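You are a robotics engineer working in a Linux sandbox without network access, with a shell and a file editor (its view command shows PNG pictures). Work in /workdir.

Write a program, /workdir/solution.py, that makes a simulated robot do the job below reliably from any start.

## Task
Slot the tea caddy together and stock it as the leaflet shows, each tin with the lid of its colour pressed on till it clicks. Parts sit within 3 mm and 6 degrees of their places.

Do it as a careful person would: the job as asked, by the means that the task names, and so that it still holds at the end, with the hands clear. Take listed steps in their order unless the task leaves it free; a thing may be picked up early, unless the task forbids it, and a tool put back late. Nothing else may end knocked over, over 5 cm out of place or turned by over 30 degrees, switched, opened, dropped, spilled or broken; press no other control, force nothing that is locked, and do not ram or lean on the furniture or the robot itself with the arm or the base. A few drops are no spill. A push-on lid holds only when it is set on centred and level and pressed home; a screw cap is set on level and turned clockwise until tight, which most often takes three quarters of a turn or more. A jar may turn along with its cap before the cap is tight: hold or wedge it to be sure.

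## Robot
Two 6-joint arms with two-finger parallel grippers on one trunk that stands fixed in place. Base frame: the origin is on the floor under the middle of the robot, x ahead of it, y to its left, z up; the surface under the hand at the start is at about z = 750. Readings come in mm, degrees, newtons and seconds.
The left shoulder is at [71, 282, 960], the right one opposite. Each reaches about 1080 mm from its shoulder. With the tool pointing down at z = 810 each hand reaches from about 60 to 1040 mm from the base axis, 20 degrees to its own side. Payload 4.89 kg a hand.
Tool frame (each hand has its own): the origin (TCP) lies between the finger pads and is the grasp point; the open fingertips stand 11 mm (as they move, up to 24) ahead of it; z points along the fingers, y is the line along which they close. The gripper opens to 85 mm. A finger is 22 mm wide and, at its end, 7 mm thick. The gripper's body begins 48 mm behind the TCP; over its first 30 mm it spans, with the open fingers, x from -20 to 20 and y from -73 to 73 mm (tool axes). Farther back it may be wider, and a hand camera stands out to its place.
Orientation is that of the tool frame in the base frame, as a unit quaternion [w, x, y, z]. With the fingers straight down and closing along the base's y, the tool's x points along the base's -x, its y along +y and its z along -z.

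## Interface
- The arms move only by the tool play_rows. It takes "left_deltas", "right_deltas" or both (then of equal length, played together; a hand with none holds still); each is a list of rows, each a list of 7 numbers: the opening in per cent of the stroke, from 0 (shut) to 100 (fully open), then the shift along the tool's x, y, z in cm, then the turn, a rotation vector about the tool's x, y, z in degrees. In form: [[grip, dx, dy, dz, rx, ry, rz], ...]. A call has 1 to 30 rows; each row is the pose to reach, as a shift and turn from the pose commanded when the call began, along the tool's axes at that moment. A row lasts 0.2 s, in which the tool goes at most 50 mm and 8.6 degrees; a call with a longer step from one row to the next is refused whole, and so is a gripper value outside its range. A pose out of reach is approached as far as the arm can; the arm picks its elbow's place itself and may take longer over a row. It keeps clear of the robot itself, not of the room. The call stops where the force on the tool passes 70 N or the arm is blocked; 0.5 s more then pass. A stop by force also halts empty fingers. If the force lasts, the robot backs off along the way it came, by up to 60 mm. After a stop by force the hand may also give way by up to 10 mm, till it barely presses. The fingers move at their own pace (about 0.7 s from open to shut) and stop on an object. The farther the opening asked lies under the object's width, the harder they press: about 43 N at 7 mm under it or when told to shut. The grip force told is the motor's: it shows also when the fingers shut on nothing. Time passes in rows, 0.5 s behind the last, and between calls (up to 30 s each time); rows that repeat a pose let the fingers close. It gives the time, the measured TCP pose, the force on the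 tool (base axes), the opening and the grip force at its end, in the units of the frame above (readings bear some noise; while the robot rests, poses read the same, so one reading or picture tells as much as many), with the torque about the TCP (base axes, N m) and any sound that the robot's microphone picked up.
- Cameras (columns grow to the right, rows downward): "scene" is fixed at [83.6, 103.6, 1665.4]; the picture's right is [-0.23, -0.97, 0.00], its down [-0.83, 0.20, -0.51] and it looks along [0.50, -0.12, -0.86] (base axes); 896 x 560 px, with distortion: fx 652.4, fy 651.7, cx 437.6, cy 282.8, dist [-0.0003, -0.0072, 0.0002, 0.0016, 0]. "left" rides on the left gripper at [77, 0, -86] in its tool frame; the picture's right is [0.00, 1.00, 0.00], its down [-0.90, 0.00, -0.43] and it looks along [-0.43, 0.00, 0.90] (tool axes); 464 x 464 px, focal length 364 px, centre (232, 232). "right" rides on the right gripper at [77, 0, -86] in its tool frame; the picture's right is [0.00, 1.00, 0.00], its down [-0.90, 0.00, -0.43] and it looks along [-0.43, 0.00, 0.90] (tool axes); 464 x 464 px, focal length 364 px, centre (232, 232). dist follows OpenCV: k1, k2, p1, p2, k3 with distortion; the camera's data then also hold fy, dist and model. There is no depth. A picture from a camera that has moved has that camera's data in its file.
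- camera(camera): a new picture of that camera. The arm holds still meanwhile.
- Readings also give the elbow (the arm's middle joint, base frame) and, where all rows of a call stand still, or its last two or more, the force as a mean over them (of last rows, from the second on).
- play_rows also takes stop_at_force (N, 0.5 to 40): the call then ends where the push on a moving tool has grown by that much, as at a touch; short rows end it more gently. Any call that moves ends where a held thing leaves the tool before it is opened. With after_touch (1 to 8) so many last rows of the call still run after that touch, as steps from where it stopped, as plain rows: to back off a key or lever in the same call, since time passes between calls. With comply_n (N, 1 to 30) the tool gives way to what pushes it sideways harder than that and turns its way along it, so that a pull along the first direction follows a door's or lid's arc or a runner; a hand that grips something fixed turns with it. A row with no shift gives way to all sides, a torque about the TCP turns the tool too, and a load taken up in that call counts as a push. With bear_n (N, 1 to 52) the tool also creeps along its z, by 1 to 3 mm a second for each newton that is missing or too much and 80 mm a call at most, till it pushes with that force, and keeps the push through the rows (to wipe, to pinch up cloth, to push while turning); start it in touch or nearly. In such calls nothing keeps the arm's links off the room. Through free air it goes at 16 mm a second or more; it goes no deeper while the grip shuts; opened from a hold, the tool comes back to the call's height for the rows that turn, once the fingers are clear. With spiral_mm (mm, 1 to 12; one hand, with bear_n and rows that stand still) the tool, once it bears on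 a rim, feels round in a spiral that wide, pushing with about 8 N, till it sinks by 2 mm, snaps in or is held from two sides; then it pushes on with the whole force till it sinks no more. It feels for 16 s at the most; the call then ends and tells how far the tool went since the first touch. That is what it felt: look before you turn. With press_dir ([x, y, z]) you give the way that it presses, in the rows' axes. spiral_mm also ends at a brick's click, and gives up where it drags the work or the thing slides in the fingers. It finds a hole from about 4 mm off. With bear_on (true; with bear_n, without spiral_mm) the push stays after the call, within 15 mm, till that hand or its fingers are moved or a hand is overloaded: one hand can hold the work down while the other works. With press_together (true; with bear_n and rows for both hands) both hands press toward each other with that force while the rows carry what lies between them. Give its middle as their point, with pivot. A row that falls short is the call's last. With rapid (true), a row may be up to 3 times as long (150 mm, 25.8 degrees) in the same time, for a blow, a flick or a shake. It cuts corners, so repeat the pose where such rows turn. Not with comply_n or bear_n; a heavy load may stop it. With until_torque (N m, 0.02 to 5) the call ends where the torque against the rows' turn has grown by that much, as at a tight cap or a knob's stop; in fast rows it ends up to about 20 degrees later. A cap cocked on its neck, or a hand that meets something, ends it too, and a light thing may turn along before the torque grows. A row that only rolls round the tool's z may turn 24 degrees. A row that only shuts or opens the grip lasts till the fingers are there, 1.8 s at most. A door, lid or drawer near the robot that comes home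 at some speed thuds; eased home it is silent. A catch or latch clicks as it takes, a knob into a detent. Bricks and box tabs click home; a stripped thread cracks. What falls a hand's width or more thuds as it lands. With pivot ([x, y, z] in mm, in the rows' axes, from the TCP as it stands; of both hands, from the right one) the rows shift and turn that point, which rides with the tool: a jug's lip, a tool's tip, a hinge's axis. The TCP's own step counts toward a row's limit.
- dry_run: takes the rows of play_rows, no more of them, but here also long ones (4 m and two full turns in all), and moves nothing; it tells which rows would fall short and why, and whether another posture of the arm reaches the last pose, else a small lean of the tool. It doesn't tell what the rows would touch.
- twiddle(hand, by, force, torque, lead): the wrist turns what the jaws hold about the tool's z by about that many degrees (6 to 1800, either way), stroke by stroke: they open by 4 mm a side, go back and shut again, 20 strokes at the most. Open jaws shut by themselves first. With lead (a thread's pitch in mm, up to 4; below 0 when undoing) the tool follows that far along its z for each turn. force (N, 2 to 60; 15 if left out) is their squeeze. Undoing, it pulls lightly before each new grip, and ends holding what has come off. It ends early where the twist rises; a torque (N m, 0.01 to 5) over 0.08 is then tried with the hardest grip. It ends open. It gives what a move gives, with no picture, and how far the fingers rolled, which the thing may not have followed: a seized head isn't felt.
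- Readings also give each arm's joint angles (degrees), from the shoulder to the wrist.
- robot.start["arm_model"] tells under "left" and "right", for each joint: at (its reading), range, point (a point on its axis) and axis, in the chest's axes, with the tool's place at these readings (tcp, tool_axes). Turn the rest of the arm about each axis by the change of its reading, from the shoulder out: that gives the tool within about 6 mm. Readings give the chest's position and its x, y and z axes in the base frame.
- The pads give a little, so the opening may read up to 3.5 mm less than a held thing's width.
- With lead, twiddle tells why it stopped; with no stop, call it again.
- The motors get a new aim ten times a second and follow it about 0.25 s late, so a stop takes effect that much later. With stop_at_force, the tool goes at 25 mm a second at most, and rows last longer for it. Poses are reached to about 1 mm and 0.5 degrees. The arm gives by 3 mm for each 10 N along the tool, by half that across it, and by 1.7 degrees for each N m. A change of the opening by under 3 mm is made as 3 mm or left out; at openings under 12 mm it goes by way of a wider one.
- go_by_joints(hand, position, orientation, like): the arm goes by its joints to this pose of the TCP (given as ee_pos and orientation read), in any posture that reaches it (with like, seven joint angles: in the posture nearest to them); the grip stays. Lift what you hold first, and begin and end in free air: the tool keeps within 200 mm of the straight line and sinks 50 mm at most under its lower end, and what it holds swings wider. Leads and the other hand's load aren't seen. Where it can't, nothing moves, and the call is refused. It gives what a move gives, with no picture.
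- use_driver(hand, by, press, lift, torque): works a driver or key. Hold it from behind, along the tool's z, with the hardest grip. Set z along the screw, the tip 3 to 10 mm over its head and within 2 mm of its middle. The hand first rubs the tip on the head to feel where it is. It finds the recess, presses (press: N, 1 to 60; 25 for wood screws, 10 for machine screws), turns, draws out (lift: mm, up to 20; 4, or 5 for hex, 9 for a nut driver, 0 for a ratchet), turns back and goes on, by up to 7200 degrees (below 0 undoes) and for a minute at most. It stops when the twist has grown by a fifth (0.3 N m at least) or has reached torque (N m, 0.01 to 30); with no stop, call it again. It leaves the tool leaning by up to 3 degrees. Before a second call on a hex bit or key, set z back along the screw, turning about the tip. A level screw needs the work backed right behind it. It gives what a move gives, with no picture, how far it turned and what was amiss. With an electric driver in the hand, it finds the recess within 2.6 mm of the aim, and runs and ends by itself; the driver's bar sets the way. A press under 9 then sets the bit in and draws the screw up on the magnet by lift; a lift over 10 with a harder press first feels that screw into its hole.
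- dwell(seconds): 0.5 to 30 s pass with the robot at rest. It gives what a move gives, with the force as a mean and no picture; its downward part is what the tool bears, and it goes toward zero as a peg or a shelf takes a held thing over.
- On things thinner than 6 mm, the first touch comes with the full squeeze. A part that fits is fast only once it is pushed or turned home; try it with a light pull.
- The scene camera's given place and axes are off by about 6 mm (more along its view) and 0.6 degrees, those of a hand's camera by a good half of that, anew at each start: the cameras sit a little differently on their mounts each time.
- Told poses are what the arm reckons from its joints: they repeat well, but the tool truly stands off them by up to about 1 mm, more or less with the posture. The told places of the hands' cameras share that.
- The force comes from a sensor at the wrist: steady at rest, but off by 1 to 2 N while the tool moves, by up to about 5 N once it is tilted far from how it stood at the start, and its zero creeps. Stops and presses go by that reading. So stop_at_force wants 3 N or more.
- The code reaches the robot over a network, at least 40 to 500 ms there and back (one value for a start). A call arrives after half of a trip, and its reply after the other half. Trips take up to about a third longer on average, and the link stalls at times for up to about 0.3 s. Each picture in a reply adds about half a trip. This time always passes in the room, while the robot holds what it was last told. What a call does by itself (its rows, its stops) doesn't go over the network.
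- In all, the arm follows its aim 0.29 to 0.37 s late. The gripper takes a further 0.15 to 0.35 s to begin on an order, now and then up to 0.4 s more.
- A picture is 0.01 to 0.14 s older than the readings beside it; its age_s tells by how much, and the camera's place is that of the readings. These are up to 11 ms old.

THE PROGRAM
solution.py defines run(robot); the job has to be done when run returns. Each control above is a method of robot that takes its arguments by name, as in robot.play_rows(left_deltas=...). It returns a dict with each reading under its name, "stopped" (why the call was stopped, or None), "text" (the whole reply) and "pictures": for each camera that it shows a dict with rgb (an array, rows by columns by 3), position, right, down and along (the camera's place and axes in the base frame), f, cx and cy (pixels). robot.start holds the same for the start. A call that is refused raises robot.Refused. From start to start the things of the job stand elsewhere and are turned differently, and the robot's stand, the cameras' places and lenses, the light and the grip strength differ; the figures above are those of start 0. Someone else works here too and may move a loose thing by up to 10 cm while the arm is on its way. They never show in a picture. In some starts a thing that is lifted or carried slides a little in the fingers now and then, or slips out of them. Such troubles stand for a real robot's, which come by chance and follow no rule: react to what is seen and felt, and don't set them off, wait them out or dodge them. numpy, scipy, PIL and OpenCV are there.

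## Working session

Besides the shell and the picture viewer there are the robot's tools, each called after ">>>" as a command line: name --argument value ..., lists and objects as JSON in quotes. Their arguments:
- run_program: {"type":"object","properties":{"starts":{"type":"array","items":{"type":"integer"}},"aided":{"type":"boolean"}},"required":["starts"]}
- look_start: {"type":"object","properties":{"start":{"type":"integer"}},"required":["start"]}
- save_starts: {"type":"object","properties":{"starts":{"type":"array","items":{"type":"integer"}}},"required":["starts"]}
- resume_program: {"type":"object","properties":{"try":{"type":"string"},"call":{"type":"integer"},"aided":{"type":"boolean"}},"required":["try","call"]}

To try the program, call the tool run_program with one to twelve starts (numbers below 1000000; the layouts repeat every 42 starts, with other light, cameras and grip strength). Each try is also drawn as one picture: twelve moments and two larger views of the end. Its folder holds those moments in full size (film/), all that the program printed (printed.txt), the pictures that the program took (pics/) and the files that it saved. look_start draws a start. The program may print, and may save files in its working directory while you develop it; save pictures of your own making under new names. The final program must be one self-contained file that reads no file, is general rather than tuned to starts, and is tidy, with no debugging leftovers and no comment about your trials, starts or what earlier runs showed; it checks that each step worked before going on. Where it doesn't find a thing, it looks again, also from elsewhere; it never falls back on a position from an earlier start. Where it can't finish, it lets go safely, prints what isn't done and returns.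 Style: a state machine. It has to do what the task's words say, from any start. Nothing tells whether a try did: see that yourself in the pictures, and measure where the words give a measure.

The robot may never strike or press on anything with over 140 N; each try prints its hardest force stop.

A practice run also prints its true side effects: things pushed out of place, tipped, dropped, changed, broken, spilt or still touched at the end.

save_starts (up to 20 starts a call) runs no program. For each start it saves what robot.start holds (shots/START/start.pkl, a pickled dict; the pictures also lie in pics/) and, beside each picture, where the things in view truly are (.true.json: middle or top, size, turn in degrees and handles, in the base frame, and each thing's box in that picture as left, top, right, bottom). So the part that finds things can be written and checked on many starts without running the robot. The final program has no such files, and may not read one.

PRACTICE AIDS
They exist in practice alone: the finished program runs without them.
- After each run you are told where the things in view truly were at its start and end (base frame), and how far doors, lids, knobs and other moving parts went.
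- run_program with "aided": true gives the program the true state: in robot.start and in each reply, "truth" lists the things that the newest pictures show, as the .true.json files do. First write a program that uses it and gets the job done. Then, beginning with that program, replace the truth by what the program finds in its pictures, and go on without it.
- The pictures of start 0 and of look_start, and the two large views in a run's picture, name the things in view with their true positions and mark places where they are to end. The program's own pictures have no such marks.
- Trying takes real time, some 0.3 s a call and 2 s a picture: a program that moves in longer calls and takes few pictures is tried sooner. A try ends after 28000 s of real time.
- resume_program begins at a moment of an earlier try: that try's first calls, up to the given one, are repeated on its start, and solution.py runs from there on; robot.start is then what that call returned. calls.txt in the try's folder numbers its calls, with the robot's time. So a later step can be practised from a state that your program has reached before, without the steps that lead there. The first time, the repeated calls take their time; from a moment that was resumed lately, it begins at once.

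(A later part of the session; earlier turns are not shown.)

```bash
cd /workdir; cat src/z_job.py
```

```text
# ---------------------------------------------------------------- the job

# Where on the table the hand's camera looks, and along which line of sight: at first, and if something is still missing.
SURVEY = [(400, 70, (0.1, 0, -1)), (610, 80, (0.4, 0, -1)), (570, 300, (0.4, 0.1, -1)), (440, 260, (0, 0, -1)),
          (540, 430, (0.35, 0.45, -1)), (380, 500, (0, 0.7, -1)), (200, 400, (0, 0.1, -1)), (200, 400, (0.5, 0.2, -1))]
SECOND_SURVEY = [(100, 300, (0, 0, -1)), (200, 100, (0, 0, -1)), (360, 60, (0, 0.5, -1)), (520, 50, (0, 0.4, -1)),
                 (650, 50, (0.2, 0.3, -1)), (650, 200, (0.2, -0.4, -1)), (650, 380, (0.2, 0, -1)), (500, 200, (-0.3, 0, -1)),
                 (600, 540, (0.2, 0.2, -1)), (400, 420, (0, 0, -1)), (400, 560, (-0.2, 0.8, -1))]
MOST_STATES, MOST_SETBACKS, MOST_TRIES, MOST_MISSES = 1000, 30, 12, 4
HEIGHT_TOLERANCE, TURN_TOLERANCE = 2.3, 4.5
# How far beside its place a part may be left: after one look, after two, and at the most if it is hard to set right.
PLAIN_LEEWAY, LEAST_LEEWAY, MOST_LEEWAY = 1.1, 1.7, 2.5


class Step:
    """One part of the leaflet: a thing and its place on the base; of a lid, also the tin that it closes."""

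    def __init__(self, thing, base, place, tin=None):
        self.thing, self.base, self.place, self.tin = thing, base, place, tin
        self.done = self.clicked = self.checked = False
        self.tries = self.presses = 0
        self.leeway = LEAST_LEEWAY

    @property
    def goal(self):
        return self.base.T @ self.place

    @property
    def unpressed(self):
        return self.tin is not None and not self.clicked

    @property
    def aim(self):
        """Where the thing is brought: to its goal, but a loose lid to just where its tin stands."""
        return shifted(self.goal, (self.tin.T - self.goal)[:3, 3] * (1, 1, 0)) if self.unpressed else self.goal

    def error(self, T):
        """How far the middle of the thing at T is beside and above its goal, and by what angle it is turned."""
        shape, offset = self.thing.shape, inv(self.goal) @ T
        x, y, z = apply(offset, shape.solids[0].T[:3, 3]) - shape.solids[0].T[:3, 3]
        yaw = 0.0 if shape.solids[0].cylinder else wrap(heading(offset[:3, 0]), 180)
        return np.hypot(x, y), z, np.hypot(angle_between(offset[:3, 2], Z), yaw)

    def sits(self, T, leeway=None):
        beside, above, angle = self.error(T)
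        return beside < (leeway or self.leeway) and abs(above) < HEIGHT_TOLERANCE and angle < TURN_TOLERANCE

    def wants_sliding(self):
        return self.thing.shape not in RACK_WALLS and not self.unpressed and self.sits(self.thing.T, leeway=9)

    def wants_pressing(self):
        beside, above, angle = self.error(self.thing.T)
        proud = self.unpressed or above > HEIGHT_TOLERANCE or angle > TURN_TOLERANCE
        return self.thing.shape in (CLIP, LID) and self.presses < 3 and proud and beside < 3 and -3 < above < 9 and angle < 12


class Job:
    """The state machine: each state is a method that returns the next one."""

    def __init__(self, robot):
        self.cell = Cell(robot)
        self.arm = self.cell.left
        self.views, self.rounds, self.steps = [], [], []
        self.step = self.thing = self.plan = self.target = self.origin = None
        self.final, self.relocated, self.misses, self.setbacks, self.trouble = False, False, 0, 0, None

    def advance(self, state):
        try:
            return state()
        except (Trouble, ValueError, self.cell.robot.Refused) as trouble:
            self.trouble = trouble
            self.setbacks += 8 if isinstance(trouble, Lost) else 1
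            return self.recover if self.setbacks <= MOST_SETBACKS else self.finish

    # Getting to know the table

    def find_caddy(self):
        cell, arm = self.cell, self.cell.left
        below = arm.shoulder * (1, 0.4, 0) + (400, 0, TABLE_Z)
        hint = locate_base(View(cell.robot.camera(camera="scene")["pictures"]["scene"]))
        places = ([] if hint is None else [hint[:3, 3]]) + [below + (0, y, 0) for y in (0, -200, 200, 400)]
        for place in places:
            views = [cell.look(arm, place, 480, toward=-Z)]
            base = locate_base(views[0])
            if base is None:
                continue
            views.append(cell.look(arm, apply(base, (-40, -20, 0)), 480, toward=-Z, unlike=views, spread=15))
            base, _ = refine(GROOVED_BASE, base, views, ON_TABLE, reaches=(6, 3, 2))
            table = locate_table(base, views)
            if table is not None:
                cell.base.T, cell.table.T, self.views = base, table, views
                cell.unexplored = [STOCK_AREA.moved(table), LEAFLET_AREA.moved(table)]
                return self.calibrate
        raise Trouble("the base is not to be seen")

    def calibrate(self):
        self.views += self.cell.calibrate(self.cell.left)
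        self.rounds = [SURVEY, SECOND_SURVEY]
        return self.survey

    def survey(self):
        cell, table = self.cell, self.cell.table.T
        if not self.rounds:
            raise Trouble(self.trouble)
        for u, v, toward in self.rounds.pop(0):
            try:
                self.views.append(cell.look(cell.left, apply(table, (u, v, 20)), 370, toward=table[:3, :3] @ toward))
            except NoWay:
                continue
        return self.find_stock if self.steps else self.map_fixtures

    def map_fixtures(self):
        cell, views = self.cell, self.views
        known = cell.base.solids
        table, _ = refine(TABLE, cell.table.T, views, (5, 5, 0.5, 0, 0, 1), known, (4, 2))
        found = []
        for shape, start, span in ((FULL_RACK, RACK_ON_TABLE, 60), (TRAY, TRAY_ON_TABLE, 40), (LEAFLET, LEAFLET_ON_TABLE, 70)):
            T, support = locate_fixture(shape, table @ start, views, known, span)
            if support < 0.3:
                self.trouble = "the rack, the tray or the leaflet is not to be seen"
                return self.survey
            known += shape.at(T)
            found.append(T)
        height = (found[0][2, 3] + cell.base.T[2, 3]) / 2
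        for thing, T in zip((cell.table, cell.rack, cell.tray, cell.leaflet), [table] + found):
            thing.T = flat((*T[:2, 3], height), heading(T[:3, 0]))
        cell.parts = [Thing(WALL_NAMES[shape], shape, cell.rack.T @ rack_slot(i), "wood") for i, shape in enumerate(RACK_WALLS)]
        cell.balance(cell.left, views)
        return self.list_steps

    def list_steps(self):
        cell = self.cell
        cell.leaflet.T, teas, sundries = read_leaflet(cell.leaflet.T, self.views, cell.hiders([cell.leaflet]))
        if teas is None or sundries is None:
            self.trouble = "the leaflet cannot be read"
            return self.survey
        walls = cell.parts[::-1]
        tins = [Thing(f"{colour} tin", TIN, colour=colour) for colour in teas]
        lids = [Thing(f"{colour} lid", LID, colour=colour) for colour in teas]
        pots = [Thing(f"{colour} pot", POT, colour=colour) for colour in sundries]
        clips = [Thing(f"{colour} name clip", CLIP, colour=colour) for colour in sundries]
        cell.parts += lids + tins + pots + clips

        def row(things, y, z, under=(None,) * 3):
            return [Step(thing, cell.base, flat((x, y, z)), tin) for thing, x, tin in zip(things, (-PITCH, 0, PITCH), under)]

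        self.steps = ([Step(wall, cell.base, place) for wall, (_, place) in zip(walls, WALL_PLACES)]
                      + row(clips, -PITCH, WALL_TOP - CLIP_DEPTH) + row(tins, PITCH / 2, BASE_TOP)
                      + row(lids, PITCH / 2, BASE_TOP + LID_SEAT, tins) + row(pots, -PITCH / 2, BASE_TOP))
        return self.find_stock

    def find_stock(self):
        """Looks in the views for all parts whose place is not known, and takes a closer look at doubtful ones."""
        cell = self.cell
        for thing in [part for part in cell.parts if part.T is None]:
            T, merit = cell.find(thing, self.views)
            for _ in range(3):
                if not 0.25 < merit < SURE:
                    break
                thing.T = T
                self.views.append(cell.inspect(cell.left, thing, self.views[-1:]))
                thing.T = None
                T, merit = cell.find(thing, self.views, guess=T)
            thing.T, thing.seen = T if merit > (SURE if self.rounds else SEEN) else None, True
        if self.rounds and any(part.T is None for part in cell.parts):
            return self.survey
        cell.unexplored = []
        return self.next_step if cell.right.calibrated or self.step else self.calibrate_right

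    def calibrate_right(self):
        """Calibrates the right hand while the base is still bare; where that fails, the left one works alone."""
        cell, arm = self.cell, self.cell.right
        for _ in range(2):
            try:
                cell.balance(arm, [cell.look(arm, apply(cell.tray.T, -50 * X), 370, without=cell.parts)])
                cell.calibrate(arm)
                break
            except Trouble:
                cell.relocate(cell.left, cell.base)
        return self.next_step

    def lose(self, thing):
        """Starts a search for a part that is not where it was thought to be: round that place, then all over the table."""
        cell = self.cell
        self.trouble, self.setbacks = f"the {thing.name} is not to be found", self.setbacks + (1 if thing.T is not None else 8)
        self.views, self.rounds = [], [SURVEY, SECOND_SURVEY]
        if thing.T is not None:
            thing.lost_at = thing.middle
            u, v, _ = apply(inv(cell.table.T), thing.lost_at)
            self.rounds.insert(0, [(u, v, (0, 0, -1)), (u - 40, v + 50, (0.4, -0.2, -1)), (u + 40, v - 50, (0.2, 0.4, -1))])
        thing.T, cell.unexplored = None, [STOCK_AREA.moved(cell.table.T)]
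        return self.survey if self.setbacks <= MOST_SETBACKS else self.finish

    def bear_out(self, thing):
        """Looks closely at a part, twice if need be, and notes its pose. Returns whether it is there."""
        cell, self.views = self.cell, []
        for _ in range(2):
            self.views.append(cell.inspect(cell.left, thing, self.views))
            for carrier in (cell.base, cell.rack):
                if thing in cell.riders(carrier) and cell.has_moved(cell.left, carrier, self.views):
                    self.views = [cell.inspect(cell.left, thing)]
            T, merit = cell.fit(thing, self.views)
            if merit > CLEAR or merit < 0.25:
                break
        there = merit > (SEEN if thing.seen else SURE)
        if there:
            thing.T, thing.seen = T, True
        return there

    # Carrying out a step

    def next_step(self):
        self.step = next((step for step in self.steps if not step.done), None)
        if self.step is None:
            return self.review
        self.thing = self.step.thing
        return self.sight if self.thing.T is not None else self.lose(self.thing)

    def sight(self):
        """Makes sure of the thing and of its neighbours."""
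        cell, thing, step = self.cell, self.thing, self.step
        if not self.bear_out(thing):
            return self.lose(thing)
        if thing is step.thing and not step.checked and (step.sits(thing.T) or step.wants_pressing()):
            self.final = True
            return self.check
        if thing.shape in (CLIP, LID, POT):
            self.orient(thing)
        views, placed = self.views, [step.thing for step in self.steps if step.done]
        near = [part for part in cell.things([thing] + placed)
                if part in cell.parts and np.linalg.norm(part.middle - thing.middle) < 180]
        for part in cell.amiss(near, views):
            if not self.bear_out(part):
                return self.lose(part)
        self.views = views
        return self.choose

    def orient(self, thing):
        """Makes the pose of a clip, a lid or a pot tell which of its ends is the open one."""
        cell = self.cell
        if abs(thing.T[2, 2]) < 0.8:
            self.views.append(cell.inspect(cell.left, thing, self.views))
            thing.T, _ = cell.fit(thing, self.views)
        thing.T = right_way_up(thing.shape, thing.T, self.views, cell.hiders([thing]))

    def choose(self):
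        """Plans the next move: to the goal, else with a wall that is alike, else to a handier place, else of a neighbour."""
        cell, thing, step = self.cell, self.thing, self.step
        planner, wanted = Planner(cell, thing), thing is step.thing
        step.tries += 1
        if step.tries > MOST_TRIES:
            return self.finish
        self.plan = planner.plan(KINDS[thing.shape].grasps, [step.aim]) if wanted else None
        self.final = self.plan is not None
        if wanted and not self.final and self.swap_walls():
            return self.next_step
        self.plan = self.plan or planner.stopover(step.aim if wanted else None)
        if self.plan:
            self.arm, thing.T = self.plan.arm, thing.T @ self.plan.turn
            self.head_for(self.plan.target)
            return self.pick
        return self.shove if thing.shape in RACK_WALLS and 0.3 < abs(thing.T[2, 2]) < 0.95 else self.make_room

    def make_room(self):
        """Turns to a neighbour that keeps the hand from the thing: a loose part, or a pot that stands in the caddy already."""
        cell, thing = self.cell, self.thing
        fixed = [step.thing for step in self.steps if step.done and step.thing.shape is not POT]
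        others = [part for part in cell.things([thing] + fixed) if part in cell.parts]
        others.sort(key=lambda part: part.solids[0].distance(thing.middle))
        for count in range(1, 4):
            for chosen in itertools.combinations(others[:5], count):
                planner = Planner(cell, thing, chosen)
                if planner.stopover() or thing is self.step.thing and planner.plan(planner.kind.grasps, [self.step.aim]):
                    self.thing = next((other for other in chosen if Planner(cell, other).stopover()), chosen[0])
                    for step in self.steps:
                        step.done &= step.thing is not self.thing
                    return self.sight
        raise Trouble(f"the {thing.name} cannot be got at")

    def swap_walls(self):
        """Lets a wall of the same kind that is easy to get at do for the step's own. Returns whether there is one."""
        step, wall = self.step, self.step.thing
        if wall.shape not in RACK_WALLS or nearest(apply(step.aim, wall.shape.skin), wall.solids).min() < 20:
            return False
        for later in self.steps:
            alike = later.thing.shape is wall.shape and later.thing is not wall and later.thing.T is not None
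            if alike and not later.done and Planner(self.cell, later.thing).plan(KINDS[wall.shape].grasps, [step.aim]):
                step.thing, later.thing = later.thing, wall
                return True
        return False

    def shove(self):
        """Frees an end of a leaning wall by pushing along either it or the wall in the rack that it leans on."""
        cell, skin = self.cell, apply(self.thing.T, self.thing.shape.skin)
        props = [wall for wall in cell.riders(cell.rack)
                 if wall.shape in RACK_WALLS and wall.T[2, 2] > 0.95 and nearest(skin, wall.solids).min() < 4]
        for wall in [self.thing] + props:
            push = Planner(cell, wall).shove()
            if push:
                self.arm, start, way = push
                self.reach(shifted(start, APPROACH * Z), 0)
                if not self.arm.feel(start, shifted(start, (RUN_UP + SHOVE) * way), force=10, step=4.5):
                    wall.T = shifted(wall.T, SHOVE * way)
                self.arm.move(shifted(self.arm.aim, APPROACH * Z - 5 * way), step=20)
                return self.sight
        return self.make_room

    def head_for(self, target):
        self.target = inv(self.step.aim) @ target if self.final else target

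    @property
    def destination(self):
        return self.step.aim @ self.target if self.final else self.target

    def reach(self, goal, grip=None):
        try:
            self.cell.go(self.arm, goal, grip)
        except NoWay:
            self.arm.bar(goal)
            raise

    def pick(self):
        cell, arm, thing, grasp = self.cell, self.arm, self.thing, self.plan.grasp
        twist, thing.seen = grasp.twist, False
        self.reach(thing.T @ twist @ grasp.tool @ pose(-APPROACH * Z), self.plan.opening)
        view = arm.picture()
        T, merit = cell.fit_level(thing, thing.T, [view])
        if merit < SEEN or np.linalg.norm(apply(T, thing.shape.solids[0].T[:3, 3]) - thing.middle) > 5:
            raise Trouble(f"the {thing.name} is no longer where it was")
        thing.T, _ = cell.fit(thing, self.views + [view])
        if arm is cell.right:
            thing.T, _ = cell.fit_level(thing, thing.T, [view])
        tool = thing.T @ twist @ grasp.tool
        if arm.feel(tool @ pose(-50 * Z), tool, force=8, step=4.5) and apart(arm.tool, tool)[0] > 3.5:
            thing.failed_grasps.append(grasp)
            raise Trouble(f"a finger met something beside the {thing.name}")
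        arm.set_grip(0)
        if not arm.holds(grasp.width, grasp.slack):
            arm.set_grip(min(max(self.plan.opening, arm.opening + RELEASE_PLAY), STROKE))
            thing.failed_grasps.append(grasp)
            raise Trouble(f"the fingers missed the {thing.name}")
        thing.T = thing.T @ twist
        thing.in_hand, thing.width, arm.load = inv(arm.aim) @ thing.T, grasp.width, thing
        self.origin, self.misses, self.relocated, self.step.checked = thing.T, 0, False, False
        if self.final and self.step.wants_sliding():
            return self.slide
        arm.move(shifted(arm.aim, headroom(thing, thing.T) * Z), step=20)
        return self.carry

    def slide(self):
        """Shifts a part that is down in the caddy already to the middle of its place."""
        self.arm.feel(shifted(self.arm.aim, (self.destination - self.thing.T)[:3, 3] * (1, 1, 0)), force=10, step=1.5)
        return self.release

    def carry(self):
        """Brings the thing over its destination and looks at both from there."""
        cell, arm, thing, step = self.cell, self.arm, self.thing, self.step
        self.reach(shifted(self.destination, headroom(thing, self.destination) * Z) @ inv(thing.in_hand))
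        view, before = arm.picture(), thing.in_hand
        in_hand = cell.fit_held(thing, view)
        thing.in_hand = before if in_hand is None else in_hand
        if self.final and not cell.follow(cell.base, [view]) and not self.relocated:
            self.relocated = True
            cell.relocate(arm, cell.base)
            return self.replan
        if self.final and step.unpressed:
            T, merit = cell.fit_level(step.tin, step.tin.T, [view])
            if merit > SURE:
                step.tin.T = between(step.tin.T, T, 0.6)
        gap, angle = apart(before, thing.in_hand)
        return self.replan if gap > 5 or angle > 4 else self.insert

    def replan(self):
        """Checks that the destination can still be reached with the thing as it is held now."""
        arm, thing = self.arm, self.thing
        cost, target = Planner(self.cell, thing).place(arm, thing.in_hand, thing.width, [self.destination], arm.aim)
        if self.final and (cost == np.inf or self.misses > 2):
            return self.put_back
        if cost < np.inf:
            self.head_for(target)
        return self.carry

    def put_back(self):
        """Gives up the destination for now and chooses a place where the thing can be let go."""
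        arm, thing = self.arm, self.thing
        planner = Planner(self.cell, thing)
        cost, target = planner.place(arm, thing.in_hand, thing.width, [self.origin], arm.aim)
        if cost == np.inf or apart(self.origin, self.destination)[0] < 1:
            places = [T for T in planner.resting_places() if apart(T, self.destination)[0] > 20]
            cost, target = planner.place(arm, thing.in_hand, thing.width, places or [self.origin], arm.aim)
        self.final, self.target = False, target if cost < np.inf else self.origin
        return self.carry

    def insert(self):
        """Lowers the thing until it touches, works it in if it has caught on an edge, and pushes it home."""
        arm, thing, kind = self.arm, self.thing, KINDS[self.thing.shape]
        seat = self.destination @ inv(thing.in_hand)
        fitted = thing.shape in RACK_WALLS or self.final and kind.push > 0
        engaged = kind.engaged if self.final else 10.5 if fitted else 14
        arm.heard.clear()

        def caught():
            """Lowers on, slowly at the last. Returns whether the thing has stopped short of its seat."""
            if not (arm.aim[2, 3] > seat[2, 3] + 7 and arm.feel(lifted(arm.aim, seat[2, 3] + 6), force=7, step=4.5)):
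                arm.feel(lifted(arm.aim, seat[2, 3] - 9), force=6, step=1.5)
            return arm.tool[2, 3] - seat[2, 3] > engaged and not arm.heard_click()

        if not (self.final and thing.shape is SHORT_WALL and self.tip_in()):
            arm.move(shifted(seat, (kind.entry + 25) * Z), step=20)
        for gropes in itertools.count():
            if not caught():
                break
            if gropes == 2 * fitted:
                self.misses, self.relocated = self.misses + 1, False
                if self.misses > MOST_MISSES and not self.final:
                    break
                arm.move(lifted(arm.aim, max(seat[2, 3] + headroom(thing, self.destination), arm.aim[2, 3] + 20)), step=20)
                return self.carry if self.misses % 2 else self.put_back
            arm.grope(3.5)
        if self.final and kind.push:
            arm.feel(shifted(arm.aim, -(3 + 0.4 * kind.push) * Z), force=kind.push, step=1.5)
        return self.release

    def tip_in(self):
        """Sets one end of a wall into its groove and slides it up to the groove's end, so that the other end fits too."""
        arm, wall = self.arm, self.thing

        def by_end(end):
            tool = inv(wall.in_hand @ end)
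            return lambda along, up, angle: self.destination @ nudged(end, (along, 0, up, 0, angle, 0)) @ tool

        ways = [by_end(flat((0, 0, 0), yaw) @ pose(wall.shape.solids[0].half[0] * X)) for yaw in TWO_WAYS]
        tipped = max(ways, key=lambda way: arm.arm_clearance(way(0, 4, 3), self.cell.room())[0])
        arm.move(tipped(-2.5, 30, 3), step=20)
        if arm.feel(tipped(-2.5, 4.5, 3), force=8, step=3):
            return False
        arm.feel(tipped(1.3, 4.5, 3), force=8, step=1.5)
        return not arm.feel(tipped(1.3, 4, 1.5), tipped(1.3, 3, 0), force=8, step=1.5)

    def release(self):
        arm, thing = self.arm, self.thing
        if self.final and self.step.tin is not None:
            self.step.clicked |= arm.heard_click()
        thing.T = shifted(self.destination, ((arm.tool @ thing.in_hand) - self.destination)[:3, 3] * (1, 1, 0))
        thing.in_hand, arm.load = None, None
        arm.set_grip(jaws(max(thing.width, arm.opening), RELEASE_PLAY))
        if thing.shape in RACK_WALLS and thing.T[2, 2] < -0.3:
            arm.move(arm.aim @ pose(-30 * Z), step=5)
            thing.T = lain(thing.shape, thing.T)
        arm.move(shifted(arm.aim, headroom(thing, thing.T) * Z), step=20)
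        return self.check

    def check(self):
        """Looks at what has been set down; a step is done only when its part is seen to sit in its place."""
        cell, thing, step = self.cell, self.thing, self.step
        if not self.final:
            return self.next_step if thing is step.thing or self.bear_out(thing) else self.lose(thing)
        views, step.checked = [], True
        for _ in range(2):
            views.append(cell.inspect(self.arm, thing, views))
            if cell.has_moved(self.arm, cell.base, views):
                views = [cell.inspect(self.arm, thing)]
            T, merit = self.measure(step, views)
            if merit > SURE and step.sits(T) and np.hypot(*step.error(T)[:2]) < PLAIN_LEEWAY:
                break
        if merit < SEEN:
            return self.lose(thing)
        thing.T, thing.seen = step.goal if thing.shape in RACK_WALLS and step.sits(T) else T, True
        if step.clicked:
            step.tin.T = shifted(step.tin.T, (T - step.tin.T)[:3, 3] * (1, 1, 0))
        if step.wants_pressing():
            return self.press
        step.done = step.sits(T) and not step.unpressed
        if step.done:
            cell.left.barred, cell.right.barred = [], []
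        else:
            self.trouble, step.leeway = f"the {thing.name} does not sit in its place", min(step.leeway + 0.3, MOST_LEEWAY)
        return self.next_step

    def measure(self, step, views):
        """The pose of a part in the caddy and its merit: right down in its seat, unless another pose fits clearly better."""
        home = self.cell.fit_level(step.thing, step.aim, views, KINDS[step.thing.shape].play)
        free = self.cell.fit(step.thing, views)
        return free if free[1] > home[1] + 0.1 else home

    def press(self):
        """Presses a part home with the shut fingertips. A lid that stays silent under a second press has clicked before."""
        cell, arm, thing, step = self.cell, self.arm, self.thing, self.step
        step.presses += 1
        planner, top = Planner(cell, thing), 2 * thing.shape.solids[0].half[2]
        level = pose(thing.T[:3, 3], step.goal[:3, :3])
        for grasp in from_above(0, (top,), LEANS):
            cost, T = planner.place(arm, inv(grasp.tool), 0, [level], arm.aim)
            if cost < np.inf:
                tool = T @ grasp.tool
                self.reach(shifted(tool, 40 * Z), 0)
                arm.heard.clear()
                arm.move(shifted(tool, 10 * Z), step=20)
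                arm.feel(shifted(tool, -25 * Z), force=30 + 3 * step.presses, step=1.5)
                step.clicked |= step.tin is not None and (arm.heard_click() or step.presses > 1)
                arm.move(shifted(tool, 50 * Z), step=20)
                break
        return self.check

    # Setbacks and the end

    def recover(self):
        """After a setback: sees what the hand still holds, backs off, and takes the step up again."""
        cell, arm, thing = self.cell, self.arm, self.arm.load
        arm.play([arm.aim] * 3)
        if thing is not None and arm.opening > 2:
            thing.width = arm.opening
            arm.feel(shifted(arm.aim, max(TABLE_Z + 110 - (arm.aim @ thing.in_hand)[2, 3], 5) * Z), force=25, step=4.5)
            self.misses += 1
            return self.replan if self.misses < 3 else self.put_back
        if thing is not None:
            thing.T, thing.in_hand, arm.load = arm.tool @ thing.in_hand, None, None
        if arm.aim[2, 3] < TABLE_Z + 140:
            arm.feel(arm.aim @ pose(-50 * Z), force=25, step=4.5)
        if thing is None:
            return self.find_caddy if not self.steps else self.find_stock if cell.unexplored else self.next_step
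        below = [T for T in (self.destination, self.origin) if np.linalg.norm((T - thing.T)[:2, 3]) < 15]
        if not below:
            return self.lose(thing)
        thing.T = below[0]
        return self.sight

    def review(self):
        """Looks the stocked caddy over once more; a part that seems amiss is checked again."""
        cell, views = self.cell, []
        for x, y, toward in ((0, -45, (0, 0.45, -1)), (0, 20, (0.2, 0, -1))):
            views.append(cell.look(cell.left, apply(cell.base.T, (x, y, 70)), 270, toward=cell.base.T[:3, :3] @ toward,
                                   without=cell.parts))
        if cell.has_moved(cell.left, cell.base, views):
            raise Trouble("the base has been moved")
        for step in self.steps:
            if step.thing.shape in (CLIP, LID, POT) and step.tries < MOST_TRIES:
                (T, merit), step.leeway = self.measure(step, views), MOST_LEEWAY
                if merit < SEEN or not step.sits(T):
                    step.done, step.tries = False, step.tries + 4
                    self.step, self.thing, self.arm, self.final = step, step.thing, cell.left, True
                    return self.check
        return self.finish

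    def finish(self):
        """Lets go of what is still held, takes the hands clear and says what is not done."""
        cell = self.cell
        for arm in cell.arms:
            try:
                if arm.load is not None:
                    arm.load.T, arm.load.in_hand, arm.load = None, None, None
                    arm.feel(lifted(arm.aim, TABLE_Z), force=6, step=4.5)
                    arm.set_grip(arm.opening + 2 * JAW_PLAY)
                    arm.move(shifted(arm.aim, 120 * Z), step=20)
                if cell.table.T is not None and not arm.parked:
                    cell.park(arm)
            except (Trouble, cell.robot.Refused) as trouble:
                print(f"The {arm.hand} hand could not be taken clear: {trouble}.")
        undone = [step.thing.name for step in self.steps if not step.done]
        if undone or not self.steps:
            print(f"Not done: {', '.join(undone) or 'the whole job'} ({self.trouble}).")
        else:
            print("The caddy is put together and stocked.")


def run(robot):
    job = Job(robot)
    state = job.find_caddy
    for _ in range(MOST_STATES):
        if state == job.finish:
            break
        state = job.advance(state)
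    job.finish()
```

```bash
cd /workdir; cat src/h_cell.py; cat dev/L.py; cat dev/replay.py
```

```text
# ---------------------------------------------------------------- the robot among its things

SLIDING = (5, 5, 8)


def upright(T):
    return T[2, 2] > 0.8


class Thing:
    """A part or a fixture: what it is, where it was last seen and, while it is held, how it sits in the hand."""

    def __init__(self, name, shape, T=None, colour=None):
        self.name, self.shape, self.T, self.colour = name, shape, T, colour
        self.in_hand, self.width, self.lost_at, self.seen = None, None, None, True
        self.failed_grasps = []

    @property
    def solids(self):
        return [] if self.T is None else self.shape.at(self.T)

    @property
    def middle(self):
        return self.solids[0].T[:3, 3]

    def lies_under(self, point):
        return self.solids[0].distance(point * (1, 1, 0) + self.middle[2] * Z) < 0.1


class Cell:
    """Both arms and all that is known of the room round them."""

    def __init__(self, robot):
        self.robot, self.readings = robot, dict(robot.start)
        self.arms = [Arm(robot, hand, self.readings) for hand in HANDS]
        self.left, self.right = self.arms
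        self.table = Thing("table", TABLE)
        self.base = Thing("base", BASE)
        self.tray = Thing("tray", TRAY)
        self.rack = Thing("rack", RACK)
        self.leaflet = Thing("leaflet", LEAFLET)
        self.parts = []
        self.unexplored = [box((260, -1500, 0), (1800, 1500, TABLE_Z + 220))]

    def things(self, without=()):
        everything = [self.table, self.base, self.tray, self.rack, self.leaflet] + self.parts
        return [t for t in everything if t.T is not None and t.in_hand is None and t not in without]

    def hiders(self, without=()):
        return [solid for thing in self.things((self.table, *without)) for solid in thing.solids]

    def other(self, arm):
        return self.right if arm is self.left else self.left

    def room(self, without=()):
        """All that stands still and must not be touched."""
        wall = [] if self.table.T is None else [ROOM_WALL.moved(self.table.T)]
        return ROBOT_BODY + wall + self.unexplored + [solid for thing in self.things(without) for solid in thing.solids]

    def go(self, arm, goal, grip=None):
        """Takes a free way to goal, parking the other arm first, and elsewhere if it is still in the way."""
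        other, room = self.other(arm), self.room()

        def way_past(T):
            return arm.route(goal, room + other.solids(T)) if arm.keeps_off(goal, other.solids(T), -ARM_MARGIN / 2) else None

        if self.table.T is not None and not other.parked:
            self.park(other)
        way = way_past(other.aim)
        if way is None and self.table.T is not None and arm.route(goal, room):
            self.park(other, lambda T: arm.keeps_off(goal, other.solids(T), 20) and way_past(T))
            way = way_past(other.aim)
        if way is None:
            raise NoWay(f"the {arm.hand} arm finds no free way")
        arm.parked = False
        arm.move(*way, grip=grip)

    def park(self, arm, suits=lambda T: True):
        """Draws an arm back to its own side."""
        room = self.room()
        for goal in arm.perches():
            way = arm.keeps_off(goal, room, 15) and suits(goal) and arm.route(goal, room + self.other(arm).solids())
            if way:
                arm.move(*way)
                break
        arm.parked = True

    def vantages(self, arm, target, distance, without=(), leans=(-25, -10, 5, 20, 35), unlike=(), spread=30.0,
                 toward=None, size=15.0):
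        """Tool poses, the handiest first, from which the hand's camera has the target in clear sight.

        The line of sight differs by about spread from those of the views in unlike and is near the direction toward."""
        mount = nudged(CAMERA_MOUNT, arm.mount)
        poses, costs = [], []
        for yaw, lean, scale, aside in itertools.product(range(0, 360, 15), leans, (1.0, 1.25), (0, 14)):
            axes = hand_down(yaw, lean)
            sight = axes @ turn(Y * aside) @ mount[:3, 2]
            T = pose(target - sight * distance * scale - axes @ mount[:3, 3], axes)
            gap, angle = apart(arm.aim, T)
            cost = gap / 200 + angle / 45 + 8 * (scale - 1) + aside / 20 + abs(lean) / 60
            cost += sum(max(0, spread - angle_between(sight, target - view.eye)) / 3 for view in unlike)
            costs.append(cost + (0 if toward is None else angle_between(sight, toward) / 3))
            poses.append(T)
        poses, costs = np.array(poses), np.array(costs)
        other, hiders = self.other(arm), self.hiders(without)
        room = self.room()
        if other.parked or self.table.T is not None:
            room += other.solids(None if other.parked else next(other.perches()))
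        spare = arm.arm_clearance(poses, room)
        marks = target + size * np.array([X, -X, Y, -Y, 0 * Z])
        for i in np.flatnonzero(spare > 0):
            eye = apply(poses[i], mount[:3, 3])
            costs[i] += 12 * np.any([solid.hides(eye, marks) for solid in hiders] + [marks[:, 0] > np.inf], 0).mean()
        for i in costs.argsort():
            if spare[i] > 0 and arm.keeps_off(poses[i], room):
                yield poses[i]

    def look(self, arm, target, distance, **options):
        """A view of the target from this hand's camera."""
        for T in itertools.islice(self.vantages(arm, np.asarray(target, float), distance, **options), 12):
            try:
                self.go(arm, T)
                in_the_way = distance > 350 and arm.load is None and arm.opening < 50
                if in_the_way and arm.hand_clearance(T, hand_points(STROKE), self.room())[0] > 15:
                    arm.set_grip(STROKE)
                return arm.picture()
            except NoWay:
                continue
        raise NoWay(f"the {arm.hand} hand finds no place to look from")

    def calibrate(self, arm):
        """Fits the camera's mount, and the base's pose with it, to views of the base from several sides."""
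        views = []
        for bearing, slant, x, y in ((0, 0, 90, 0), (0, 0, -90, 0), (-90, 30, 60, 0), (0, 30, 0, 60), (90, 30, -60, 0),
                                     (180, 30, 0, -60)):
            toward = self.base.T[:3, :3] @ turn(Z * bearing) @ turn(-Y * slant) @ -Z
            views.append(self.look(arm, apply(self.base.T, (x, y, BASE_TOP)), 300, without=[self.base], toward=toward,
                                   leans=(-25, 5)))
        first = arm is self.left
        slack, hiders, fits = (8, 8, 3, 0.1, 0.1, 3) if first else (2, 2, 1.5, 0.1, 0.1, 0.2), self.hiders([self.base]), []
        for depth in (0, -6, 6):
            arm.mount = np.r_[0, 0, depth, 0, 0, 0.0]
            T, outline_support = refine(BASE, self.base.T, views, slack, hiders, (12, 8, 5, 3, 2, 1.5), arm)
            _, support = refine(GROOVED_BASE, T, views, np.zeros(6), hiders, (1.5,))
            fits.append((T, (support + outline_support) / 2, arm.mount))
        T, support, arm.mount = max(fits, key=merit_of)
        gap, angle = apart(T, self.base.T)
        if support < 0.55 or not first and (gap > 5 or angle > 0.8):
            arm.mount = np.zeros(6)
            raise Trouble(f"the {arm.hand} camera does not bear out the base")
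        if first:
            self.base.T = T
        else:
            shift = self.base.T[:3, 3] - T[:3, 3]
            arm.shift, arm.aim = arm.shift + shift, shifted(arm.aim, shift)
        arm.calibrated = True
        return views

    def balance(self, arm, views):
        """Notes what tint the tray's grey has for this hand's camera."""
        x, y = np.meshgrid(np.arange(-122, 123, 5.0), np.arange(-112, 138, 5.0))
        points, hiders = apply(self.tray.T, np.stack([x, y, TRAY_TOP + 0 * x], -1).reshape(-1, 3)), self.hiders([self.tray])
        tints = np.vstack([lookup(view.tint, view.project(points[view.sees(points, hiders)])) for view in views])
        if len(tints) < 100:
            raise Trouble(f"the {arm.hand} camera does not show the tray")
        spread = np.abs(tints - np.median(tints, 0)).max(1)
        arm.grey = np.median(tints[spread <= np.percentile(spread, 70)], 0)

    def platforms(self):
        return [thing.solids[0] for thing in (self.tray, self.base, self.rack)]

    def woodwork(self):
        return [solid for thing in self.things() if thing is self.base or thing.shape in RACK_WALLS for solid in thing.solids]

    def riders(self, carrier):
        """The parts that stand on or in the base or the rack."""
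        return [part for part in self.things() if part in self.parts and carrier.lies_under(part.middle)]

    def walled(self, carrier):
        """The shape of the base or the rack together with the walls that stand in it, and all that may hide them."""
        walls = [part for part in self.riders(carrier) if part.shape in RACK_WALLS and part.seen and upright(part.T)]
        parts = [(carrier.shape, np.eye(4))] + [(wall.shape, inv(carrier.T) @ wall.T) for wall in walls]
        return joined(parts, 4), self.hiders([carrier] + walls)

    def shift(self, carrier, T):
        """Notes a new pose of the base or the rack; what stands on it goes along."""
        for part in self.riders(carrier):
            part.T = T @ inv(carrier.T) @ part.T
        carrier.T = T

    def follow(self, carrier, views):
        """Notes just where the views show the base or the rack. Returns False if they show that it is not there."""
        shape, hiders = self.walled(carrier)
        if sum(len(shape.edges(carrier.T, view, hiders)[0]) for view in views) < 40:
            return True
        slack = (1, 1, 0, 0, 0, 0.4)
        T, support = refine(shape, carrier.T, views, slack, hiders, (4, 2.5, 1.5))
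        pushed = sweep(shape, carrier.T, views, hiders, x=(7.5, 1.25), y=(7.5, 1.25), rz=(4, 1))
        pushed, better = refine(shape, pushed, views, slack, hiders, (2.5, 1.5))
        if better > max(support + 0.08, SURE):
            T, support = pushed, better
        if support > SURE:
            self.shift(carrier, T)
        return support > 0.55

    def relocate(self, arm, carrier):
        """Finds the base or the rack again after it has been moved."""
        shape, hiders = self.walled(carrier)
        if carrier is self.base and len(shape.solids) == 1:
            shape = GROOVED_BASE
        known, views = self.unexplored, []
        self.unexplored = known + [drum(260, 0, 130).moved(carrier.T)]
        try:
            for _ in range(3):
                views.append(self.look(arm, carrier.middle, 440, without=[carrier], unlike=views, spread=20, toward=-Z))
        finally:
            self.unexplored = known
        coarse = sweep(shape, carrier.T, views[:2], hiders, x=(114, 6), y=(114, 6), rz=(30, 2.5))
        fine = sweep(shape, coarse, views, hiders, x=(6, 1.5), y=(6, 1.5), rz=(2.4, 0.6))
        T, support = max((refine(shape, start, views, (5, 5, 0, 0, 0, 2), hiders, (4, 3, 2, 1.5))
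                          for start in (carrier.T, coarse, fine)), key=merit_of)
        if support < SEEN:
            raise Lost(f"the {carrier.name} is not to be found")
        self.shift(carrier, T)

    def has_moved(self, arm, carrier, views):
        """Keeps up with the base or the rack. Returns whether it had to be found in a new place."""
        before = carrier.T
        if self.follow(carrier, views):
            return False
        self.relocate(arm, carrier)
        return max(apart(before, carrier.T)) > 2

    def fit_from(self, thing, T, views, play=None):
        return fit_loose(thing.shape, thing.colour, T, views, self.hiders([thing]), play, expected=thing.T is not None)

    def fit(self, thing, views):
        """The pose of a thing near where it is thought to be, and how well the views bear it out."""
        found = self.fit_from(thing, thing.T, views)
        if found[1] < CLEAR:
            T = sweep(thing.shape, thing.T, views, self.hiders([thing]), x=(6, 1.5), y=(6, 1.5), z=(4.5, 1.5))
            found = max(found, self.fit_from(thing, T, views), key=merit_of)
        return self.grounded(thing, *found, views)

    def fit_level(self, thing, T, views, play=SLIDING):
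        """Like fit, for a thing that has the height and the tilt of T and so much play round it."""
        found = self.fit_from(thing, T, views, play)
        if found[1] < CLEAR:
            T = sweep(thing.shape, T, views, self.hiders([thing]), flat(T[:3, 3], heading(T[:3, 0])),
                      x=(1.5 * play[0], 1.5), y=(1.5 * play[1], 1.5))
            found = max(found, self.fit_from(thing, T, views, play), key=merit_of)
        return found

    def grounded(self, thing, T, merit, views):
        """The pose and merit of a loose thing, made to rest flat on the table or the tray if the views allow that."""
        up = T[:3, np.abs(T[2, :3]).argmax()]
        up = unit(Z - T[2, 2] * T[:3, 2]) if thing.shape.solids[0].cylinder and abs(T[2, 2]) < 0.5 else up * np.sign(up[2])
        level = pose(T[:3, 3], turn(unit(np.cross(up, Z)) * angle_between(up, Z)) @ T[:3, :3])
        rest = resting(thing.shape, level, self.platforms())[0]
        slotted = thing.shape in RACK_WALLS and upright(T)
        if slotted or apart(rest, level)[1] > 0.1 or abs(rest[2, 3] - level[2, 3]) > 5 or up[2] < 0.98:
            return T, merit
        found = self.fit_from(thing, rest, views, SLIDING)
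        return found if found[1] > merit - 0.08 else (T, merit)

    def fit_held(self, thing, view):
        """How the thing sits in the fingers now, as it may have slid in them, mostly downward; None if that is not seen."""
        view.held, start, pads = [], view.tool @ thing.in_hand, view.tool @ pose(12 * Z)
        slack = (1.5, 1, 1.5, 1, 1.5, 0.3)
        T, support = refine(thing.shape, start, [view], slack, reaches=(5, 3, 2), about=pads)
        if support < 0.8:
            slid = sweep(thing.shape, start, [view], about=pads, x=(14, 1), z=(14, 1), ry=(20, 2))
            slid, better = refine(thing.shape, slid, [view], slack, reaches=(4, 3, 2), about=pads)
            x, y, z = apply(slid @ inv(start), pads[:3, 3]) - pads[:3, 3]
            astray = np.linalg.norm((x, y, max(z, 0)))
            if better > support + 0.12 + 0.07 * max(astray - 3, 0):
                T, support = slid, better
        view.held = thing.shape.at(T)
        slide = inv(pads) @ T @ inv(start) @ pads
        step = np.r_[slide[:3, 3], turn_of(slide)] * (1, 0, 1, 0, 1, 0)
        return inv(view.tool) @ stepped(start, step, pads) if support > SEEN else None

    def find(self, thing, views, guess=None):
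        """The likeliest pose of a part whose place is not known, and its merit."""
        def showing(T):
            return nearest_views(views, T[:3, 3] + 20 * Z, 5, hiders)

        wall, hiders = thing.shape in RACK_WALLS, self.hiders([self.tray])
        found = self.find_slotted(thing, views) if wall else self.find_standing(thing, views)
        if guess is not None:
            found = max(found, self.fit_from(thing, guess, showing(guess)), key=merit_of)
        if found[1] < CLEAR and thing.lost_at is not None and thing.shape is not CLIP:
            found = max(found, find_fallen(thing.shape, thing.colour, thing.lost_at, views, self.table.T, self.platforms(),
                                           hiders, self.woodwork() * wall), key=merit_of)
        return found if found[0] is None else self.grounded(thing, *found, showing(found[0]))

    def find_standing(self, thing, views):
        def search(*searched):
            return find_loose(thing.shape, thing.colour, views, self.table.T, self.platforms(), self.tray.solids[1:],
                              self.hiders(searched))

        found = search(self.tray)
        if found[1] < SEEN and thing.lost_at is not None:
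            T, merit = search(self.tray, self.base, self.rack)
            found = (T, merit) if merit > SURE else found
        return found

    def find_slotted(self, wall, views):
        slots = [self.rack.T @ rack_slot(i) for i in range(len(RACK_WALLS))]
        slots += [self.base.T @ place for shape, place in WALL_PLACES if shape is wall.shape]
        found = [(None, 0.0)]
        for slot in slots:
            if nearest(slot[:3, 3] + 20 * Z, self.woodwork()) > 8:
                T = sweep(wall.shape, slot, views, self.hiders(), x=(40, 2), rx=(8, 2))
                found.append(fit_apart(wall.shape, wall.colour, T, views, self.hiders(), self.woodwork()))
        return max(found, key=merit_of)

    def amiss(self, parts, views):
        """Those of the parts whose places the views show without them."""
        def missing(part):
            hiders, skin = self.hiders([part]), apply(part.T, part.shape.skin)
            showing = [view for view in views if view.sees(skin, hiders).mean() > 0.6]
            return showing and colour_share(part.shape, part.T, part.colour, showing, hiders, True) < 0.2

        return [part for part in parts if missing(part)]

    def inspect(self, arm, thing, unlike=()):
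        """A close and slanted view of a thing: of a flat one from the side of a face, of a lying one from an end."""
        solid = thing.solids[0]
        across = solid.T[:3, 1] if upright(solid.T) else solid.T[:3, 2]
        eye = unlike[-1].eye if unlike else arm.shoulder
        across = across * np.sign(across @ (thing.middle - eye)) * (-1 if unlike else 1)
        if not solid.cylinder and upright(solid.T):
            toward = 0.5 * across - Z
        else:
            toward = 0.9 * across - Z if abs(solid.T[2, 2]) < 0.8 else None
        for scale in (1.0, 1.5):
            try:
                return self.look(arm, thing.middle + 0.5 * solid.half[2] * Z, scale * (190 + solid.half.max()), without=[thing],
                                 toward=toward, unlike=unlike, size=0.6 * min(solid.half[0], 25))
            except NoWay:
                continue
        raise NoWay(f"the {thing.name} cannot be looked at")

import glob,pickle,json,sys,types,time
src=''.join(open(f).read() for f in sorted(glob.glob('/workdir/src/[a-z]_*.py')))
open('/tmp/allsrc.py','w').write(src)
exec(compile(src,'/tmp/allsrc.py','exec'))
from grid import grid
from PIL import Image
np.set_printoptions(suppress=True,precision=2,linewidth=170)
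U=np.array([.7071,-.7071,0]);V=np.array([.7071,.7071,0])
def rundir(n): return glob.glob(f'/workdir/runs/{int(n):03d}_*')[0]
def fake(hand='left'): return types.SimpleNamespace(mount=np.zeros(6),calibrated=False,tool=None,opening=85,hand=hand,load=None)
def gam(im,g=.65): return (255*(im/255.)**g).astype(np.uint8)
def overlay(view,items,zoom=1,size=None,centre=None,hiders=(),col=(0,255,255)):
    im=cv2.resize(gam(view.rgb),None,fx=zoom,fy=zoom,interpolation=cv2.INTER_CUBIC)
    for shape,T in items:
        p,w=shape.edges(T,view,hiders)
        for u in view.project(apply(T,p)):
            x,y=((u+.5)*zoom-.5).round().astype(int)
            im[max(y,0):y+1+(zoom>1.9),max(x,0):x+1+(zoom>1.9)]=col
    if size:
        c=(view.project(items[0][1][:3,3] if centre is None else centre)*zoom).astype(int)
        im=cv2.getRectSubPix(im,(size,size),(float(c[0]),float(c[1])))
    return im
def ruled(view,o,ex,ey,w,h,s,step=5):
    a,b=np.meshgrid((np.arange(w)-w/2)*s,(np.arange(h)-h/2)*s)
    uv=view.project(np.asarray(o,float)+a[...,None]*ex+b[...,None]*ey).astype(np.float32)
    im=gam(cv2.remap(view.rgb,uv,None,cv2.INTER_CUBIC))
    for k in range(-600,601,step):
        x=int(round(w/2+k/s));y=int(round(h/2+k/s))
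        cv2.line(im,(x,h-8),(x,h),(255,255,0),1);cv2.putText(im,str(k),(x-8,h-12),0,.3,(255,255,0))
        cv2.line(im,(0,y),(8,y),(255,255,0),1);cv2.putText(im,str(k),(10,y+3),0,.3,(255,255,0))
        for j in range(-600,601,step): cv2.circle(im,(x,int(round(h/2+j/s))),0,(0,255,255),1)
    return im
def shot(s):
    d=pickle.load(open(f'/workdir/shots/{s}/start.pkl','rb'))
    t=json.load(open(f'/workdir/shots/{s}/pics/000_scene.true.json'))['things']
    vs={'scene':View(d['pictures']['scene'])}
    for h in HANDS:
        a=fake(h);w,x,y,z=d[h+'_orientation'];a.tool=pose(d[h+'_ee_pos'],Rotation.from_quat([x,y,z,w]).as_matrix());vs[h]=View(d['pictures'][h],a)
    return d,t,vs
class Mock:
    Refused=RuntimeError
    def __init__(self,s):
        self.start=pickle.load(open(f'/workdir/shots/{s}/start.pkl','rb'));self.r={k:v for k,v in self.start.items() if k!='pictures'};self.calls=0
        self.T={h:pose(self.r[h+'_ee_pos'],Rotation.from_quat(np.roll(self.r[h+'_orientation'],-1)).as_matrix()) for h in HANDS}
    def play_rows(self,left_deltas=None,right_deltas=None,**o):
        h='left' if left_deltas else 'right';rows=left_deltas or right_deltas;r=np.array(rows[-1]);self.calls+=1
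        self.T[h]=nudged(self.T[h],np.r_[r[1:4]*10,r[4:]]);self.r['clock']+=.2*len(rows)+.8
        self.r[h+'_ee_pos']=self.T[h][:3,3];self.r[h+'_orientation']=np.roll(Rotation.from_matrix(self.T[h][:3,:3]).as_quat(),1);self.r[h+'_opening']=r[0]*.85
        return dict(self.r,stopped=None,text='')
    def camera(self,camera):
        p=dict(self.start['pictures'][camera])
        if camera!='scene':
            C=self.T[camera]@CAMERA_MOUNT;p.update(position=C[:3,3],right=C[:3,0],down=C[:3,1],along=C[:3,2])
        return dict(pictures={camera:p})
def load(run,s):
    d=pickle.load(open(f'/workdir/runs/{int(run):03d}_start{s}/log.pkl','rb'));a=fake();a.mount=d['mount'];a.calibrated=True;vs=[]
    for rgb,told,focal,centre,op in d['views']:
        a.opening=op;v=View(dict(rgb=rgb,position=told[:3,3],right=told[:3,0],down=told[:3,1],along=told[:3,2],f=focal[0],cx=centre[0]+.5,cy=centre[1]+.5),a);vs.append(v)
    d['truth']=json.load(open(f'/workdir/shots/{s%42}/pics/000_scene.true.json'))['things']
    return d,a,vs
def state(run,s,name):
    import io
    f=name if '/' in name else glob.glob(f'/workdir/runs/{int(run):03d}_start{s}/state_{name}*')[0]
    SH={k:v for k,v in globals().items() if isinstance(v,Shape)}
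    class Ld(pickle.Unpickler):
        def persistent_load(self,k): return None if k=='robot' else SH.get(k) or globals()[k]
    j=Ld(open(f,'rb')).load()[0]
    for p in j.cell.parts: p.__dict__.setdefault('lost_at',None);p.__dict__.setdefault('seen',True);p.__dict__.setdefault('failed_grasps',[])
    for a in j.cell.arms:
        a.__dict__.setdefault('barred',[]);a.__dict__.setdefault('grey',None)
        if isinstance(a.grey,float): a.grey=np.float32([1+1.5*a.grey,1,1-1.5*a.grey])
        a.barred=[b for b in a.barred if len(b)==25]
    for p in j.steps: p.__dict__.setdefault('leeway',1.7)
    for v in j.views: v.__dict__.setdefault('held',[])
    return j
def pic(run,s,n,cell):
    f=sorted(glob.glob(f'/workdir/runs/{int(run):03d}_start{s}/pics/*.png'));f=[x for x in f if not x.split('/')[-1].startswith('000')][n]
    j=json.load(open(f[:-4]+'.json'));j['rgb']=np.array(Image.open(f));a=cell.left if 'left' in f else cell.right
    j['position']=np.array(j['position'])+a.shift
    return View(j,a)
def picn(run,s,n,cell):
    f=glob.glob(f'/workdir/runs/{int(run):03d}_start{s}/pics/{n:03d}_*.png')[0]
    j=json.load(open(f[:-4]+'.json'));j['rgb']=np.array(Image.open(f));a=cell.left if 'left' in f else cell.right
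    j['position']=np.array(j['position'])+a.shift
    return View(j,a)
def calls(run,s,lo=0,hi=9999):
    return [(int(x.split('/')[-1][:3]),x.split('/')[-1][4]) for x in sorted(glob.glob(f'/workdir/runs/{int(run):03d}_start{s}/pics/*.png')) if lo<=int(x.split('/')[-1][:3])<=hi]
def sheet(ims,cols=3,f='/workdir/dev/o.png'):
    ims=list(ims)
    while len(ims)%cols: ims.append(ims[0]*0)
    Image.fromarray(np.vstack([np.hstack(ims[i:i+cols]) for i in range(0,len(ims),cols)])).save(f)
def snaps(view,shape,T,hid,zoom=3,size=700,centre=None,reach=2.5):
    im=cv2.resize(gam(view.rgb),None,fx=zoom,fy=zoom,interpolation=cv2.INTER_CUBIC)
    p,w=shape.edges(T,view,hid);uv,n=project_edges(view,T,p,w);o,wt=view.snap(uv,n,reach)
    for u,k,d,q in zip(uv,n,o,wt):
        a=tuple(((u+.5)*zoom-.5).round().astype(int));b=tuple(((u+k*d+.5)*zoom-.5).round().astype(int))
        col=(255,0,255) if q<=.15 else (0,255,0) if abs(d)<.9 else (255,0,0)
        cv2.line(im,a,b,col,1);cv2.circle(im,a,1,col,-1)
    c=view.project(T[:3,3] if centre is None else centre)*zoom
    return cv2.getRectSubPix(im,(size,size),(float(c[0]),float(c[1])))
def nth(run,s,n,cell):
    f=sorted((x for x in glob.glob(f'/workdir/runs/{int(run):03d}_start{s}/pics/*.png') if not x.split('/')[-1].startswith('000')),key=lambda x:int(x.split('/')[-1].split('_')[0]))[n-1]
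    j=json.load(open(f[:-4]+'.json'));j['rgb']=np.array(Image.open(f));a=cell.left if 'left' in f else cell.right
    j['position']=np.array(j['position'])+a.shift
    v=View(j,a);v.held=[];v.tool=v.told@inv(CAMERA_MOUNT);return v
from L import *
class Replay(Mock):
    def __init__(self,run,s):
        Mock.__init__(self,s if glob.glob(f"/workdir/shots/{s}") else s%42)
        self.files=sorted((x for x in glob.glob(f'/workdir/runs/{int(run):03d}_start{s}/pics/*.png') if not x.split('/')[-1].startswith('000')),key=lambda x:int(x.split('/')[-1].split('_')[0]))
    def camera(self,camera):
        f=self.files.pop(0);assert camera in f,(camera,f)
        j=json.load(open(f[:-4]+'.json'));j['rgb']=np.array(Image.open(f).convert('RGB'))
        for k in ('position','right','down','along'): j[k]=np.array(j[k])
        return dict(pictures={camera:j})
def surveyed(run,s):
    job=Job(Replay(run,s));st=job.find_caddy
    for a in job.cell.arms: a.note_offset=lambda p:None
    while st.__name__!='next_step':
        st=job.advance(st);print(st.__name__,end=' ',flush=True)
    for a in job.cell.arms: del a.note_offset
    return job
def save(job,f):
    SH={k:v for k,v in globals().items() if isinstance(v,Shape)}
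    class Sv(pickle.Pickler):
        def persistent_id(self,o):
            if isinstance(o,Shape): return next(k for k,v in SH.items() if v is o)
            if isinstance(o,type) and o.__name__ in ('Job','Step','Cell','Thing','Arm','View','Solid','Grasp','Plan'): return o.__name__
            if isinstance(o,Mock): return 'robot'
    job.views=[];job.cell.readings.pop('pictures',None);job.trouble=None
    Sv(open(f,'wb')).dump((job,'next_step',0))
if __name__=='__main__':
    s=int(sys.argv[2]);save(surveyed(sys.argv[1],s),f'/workdir/dev/lay_{s}.pkl')
```

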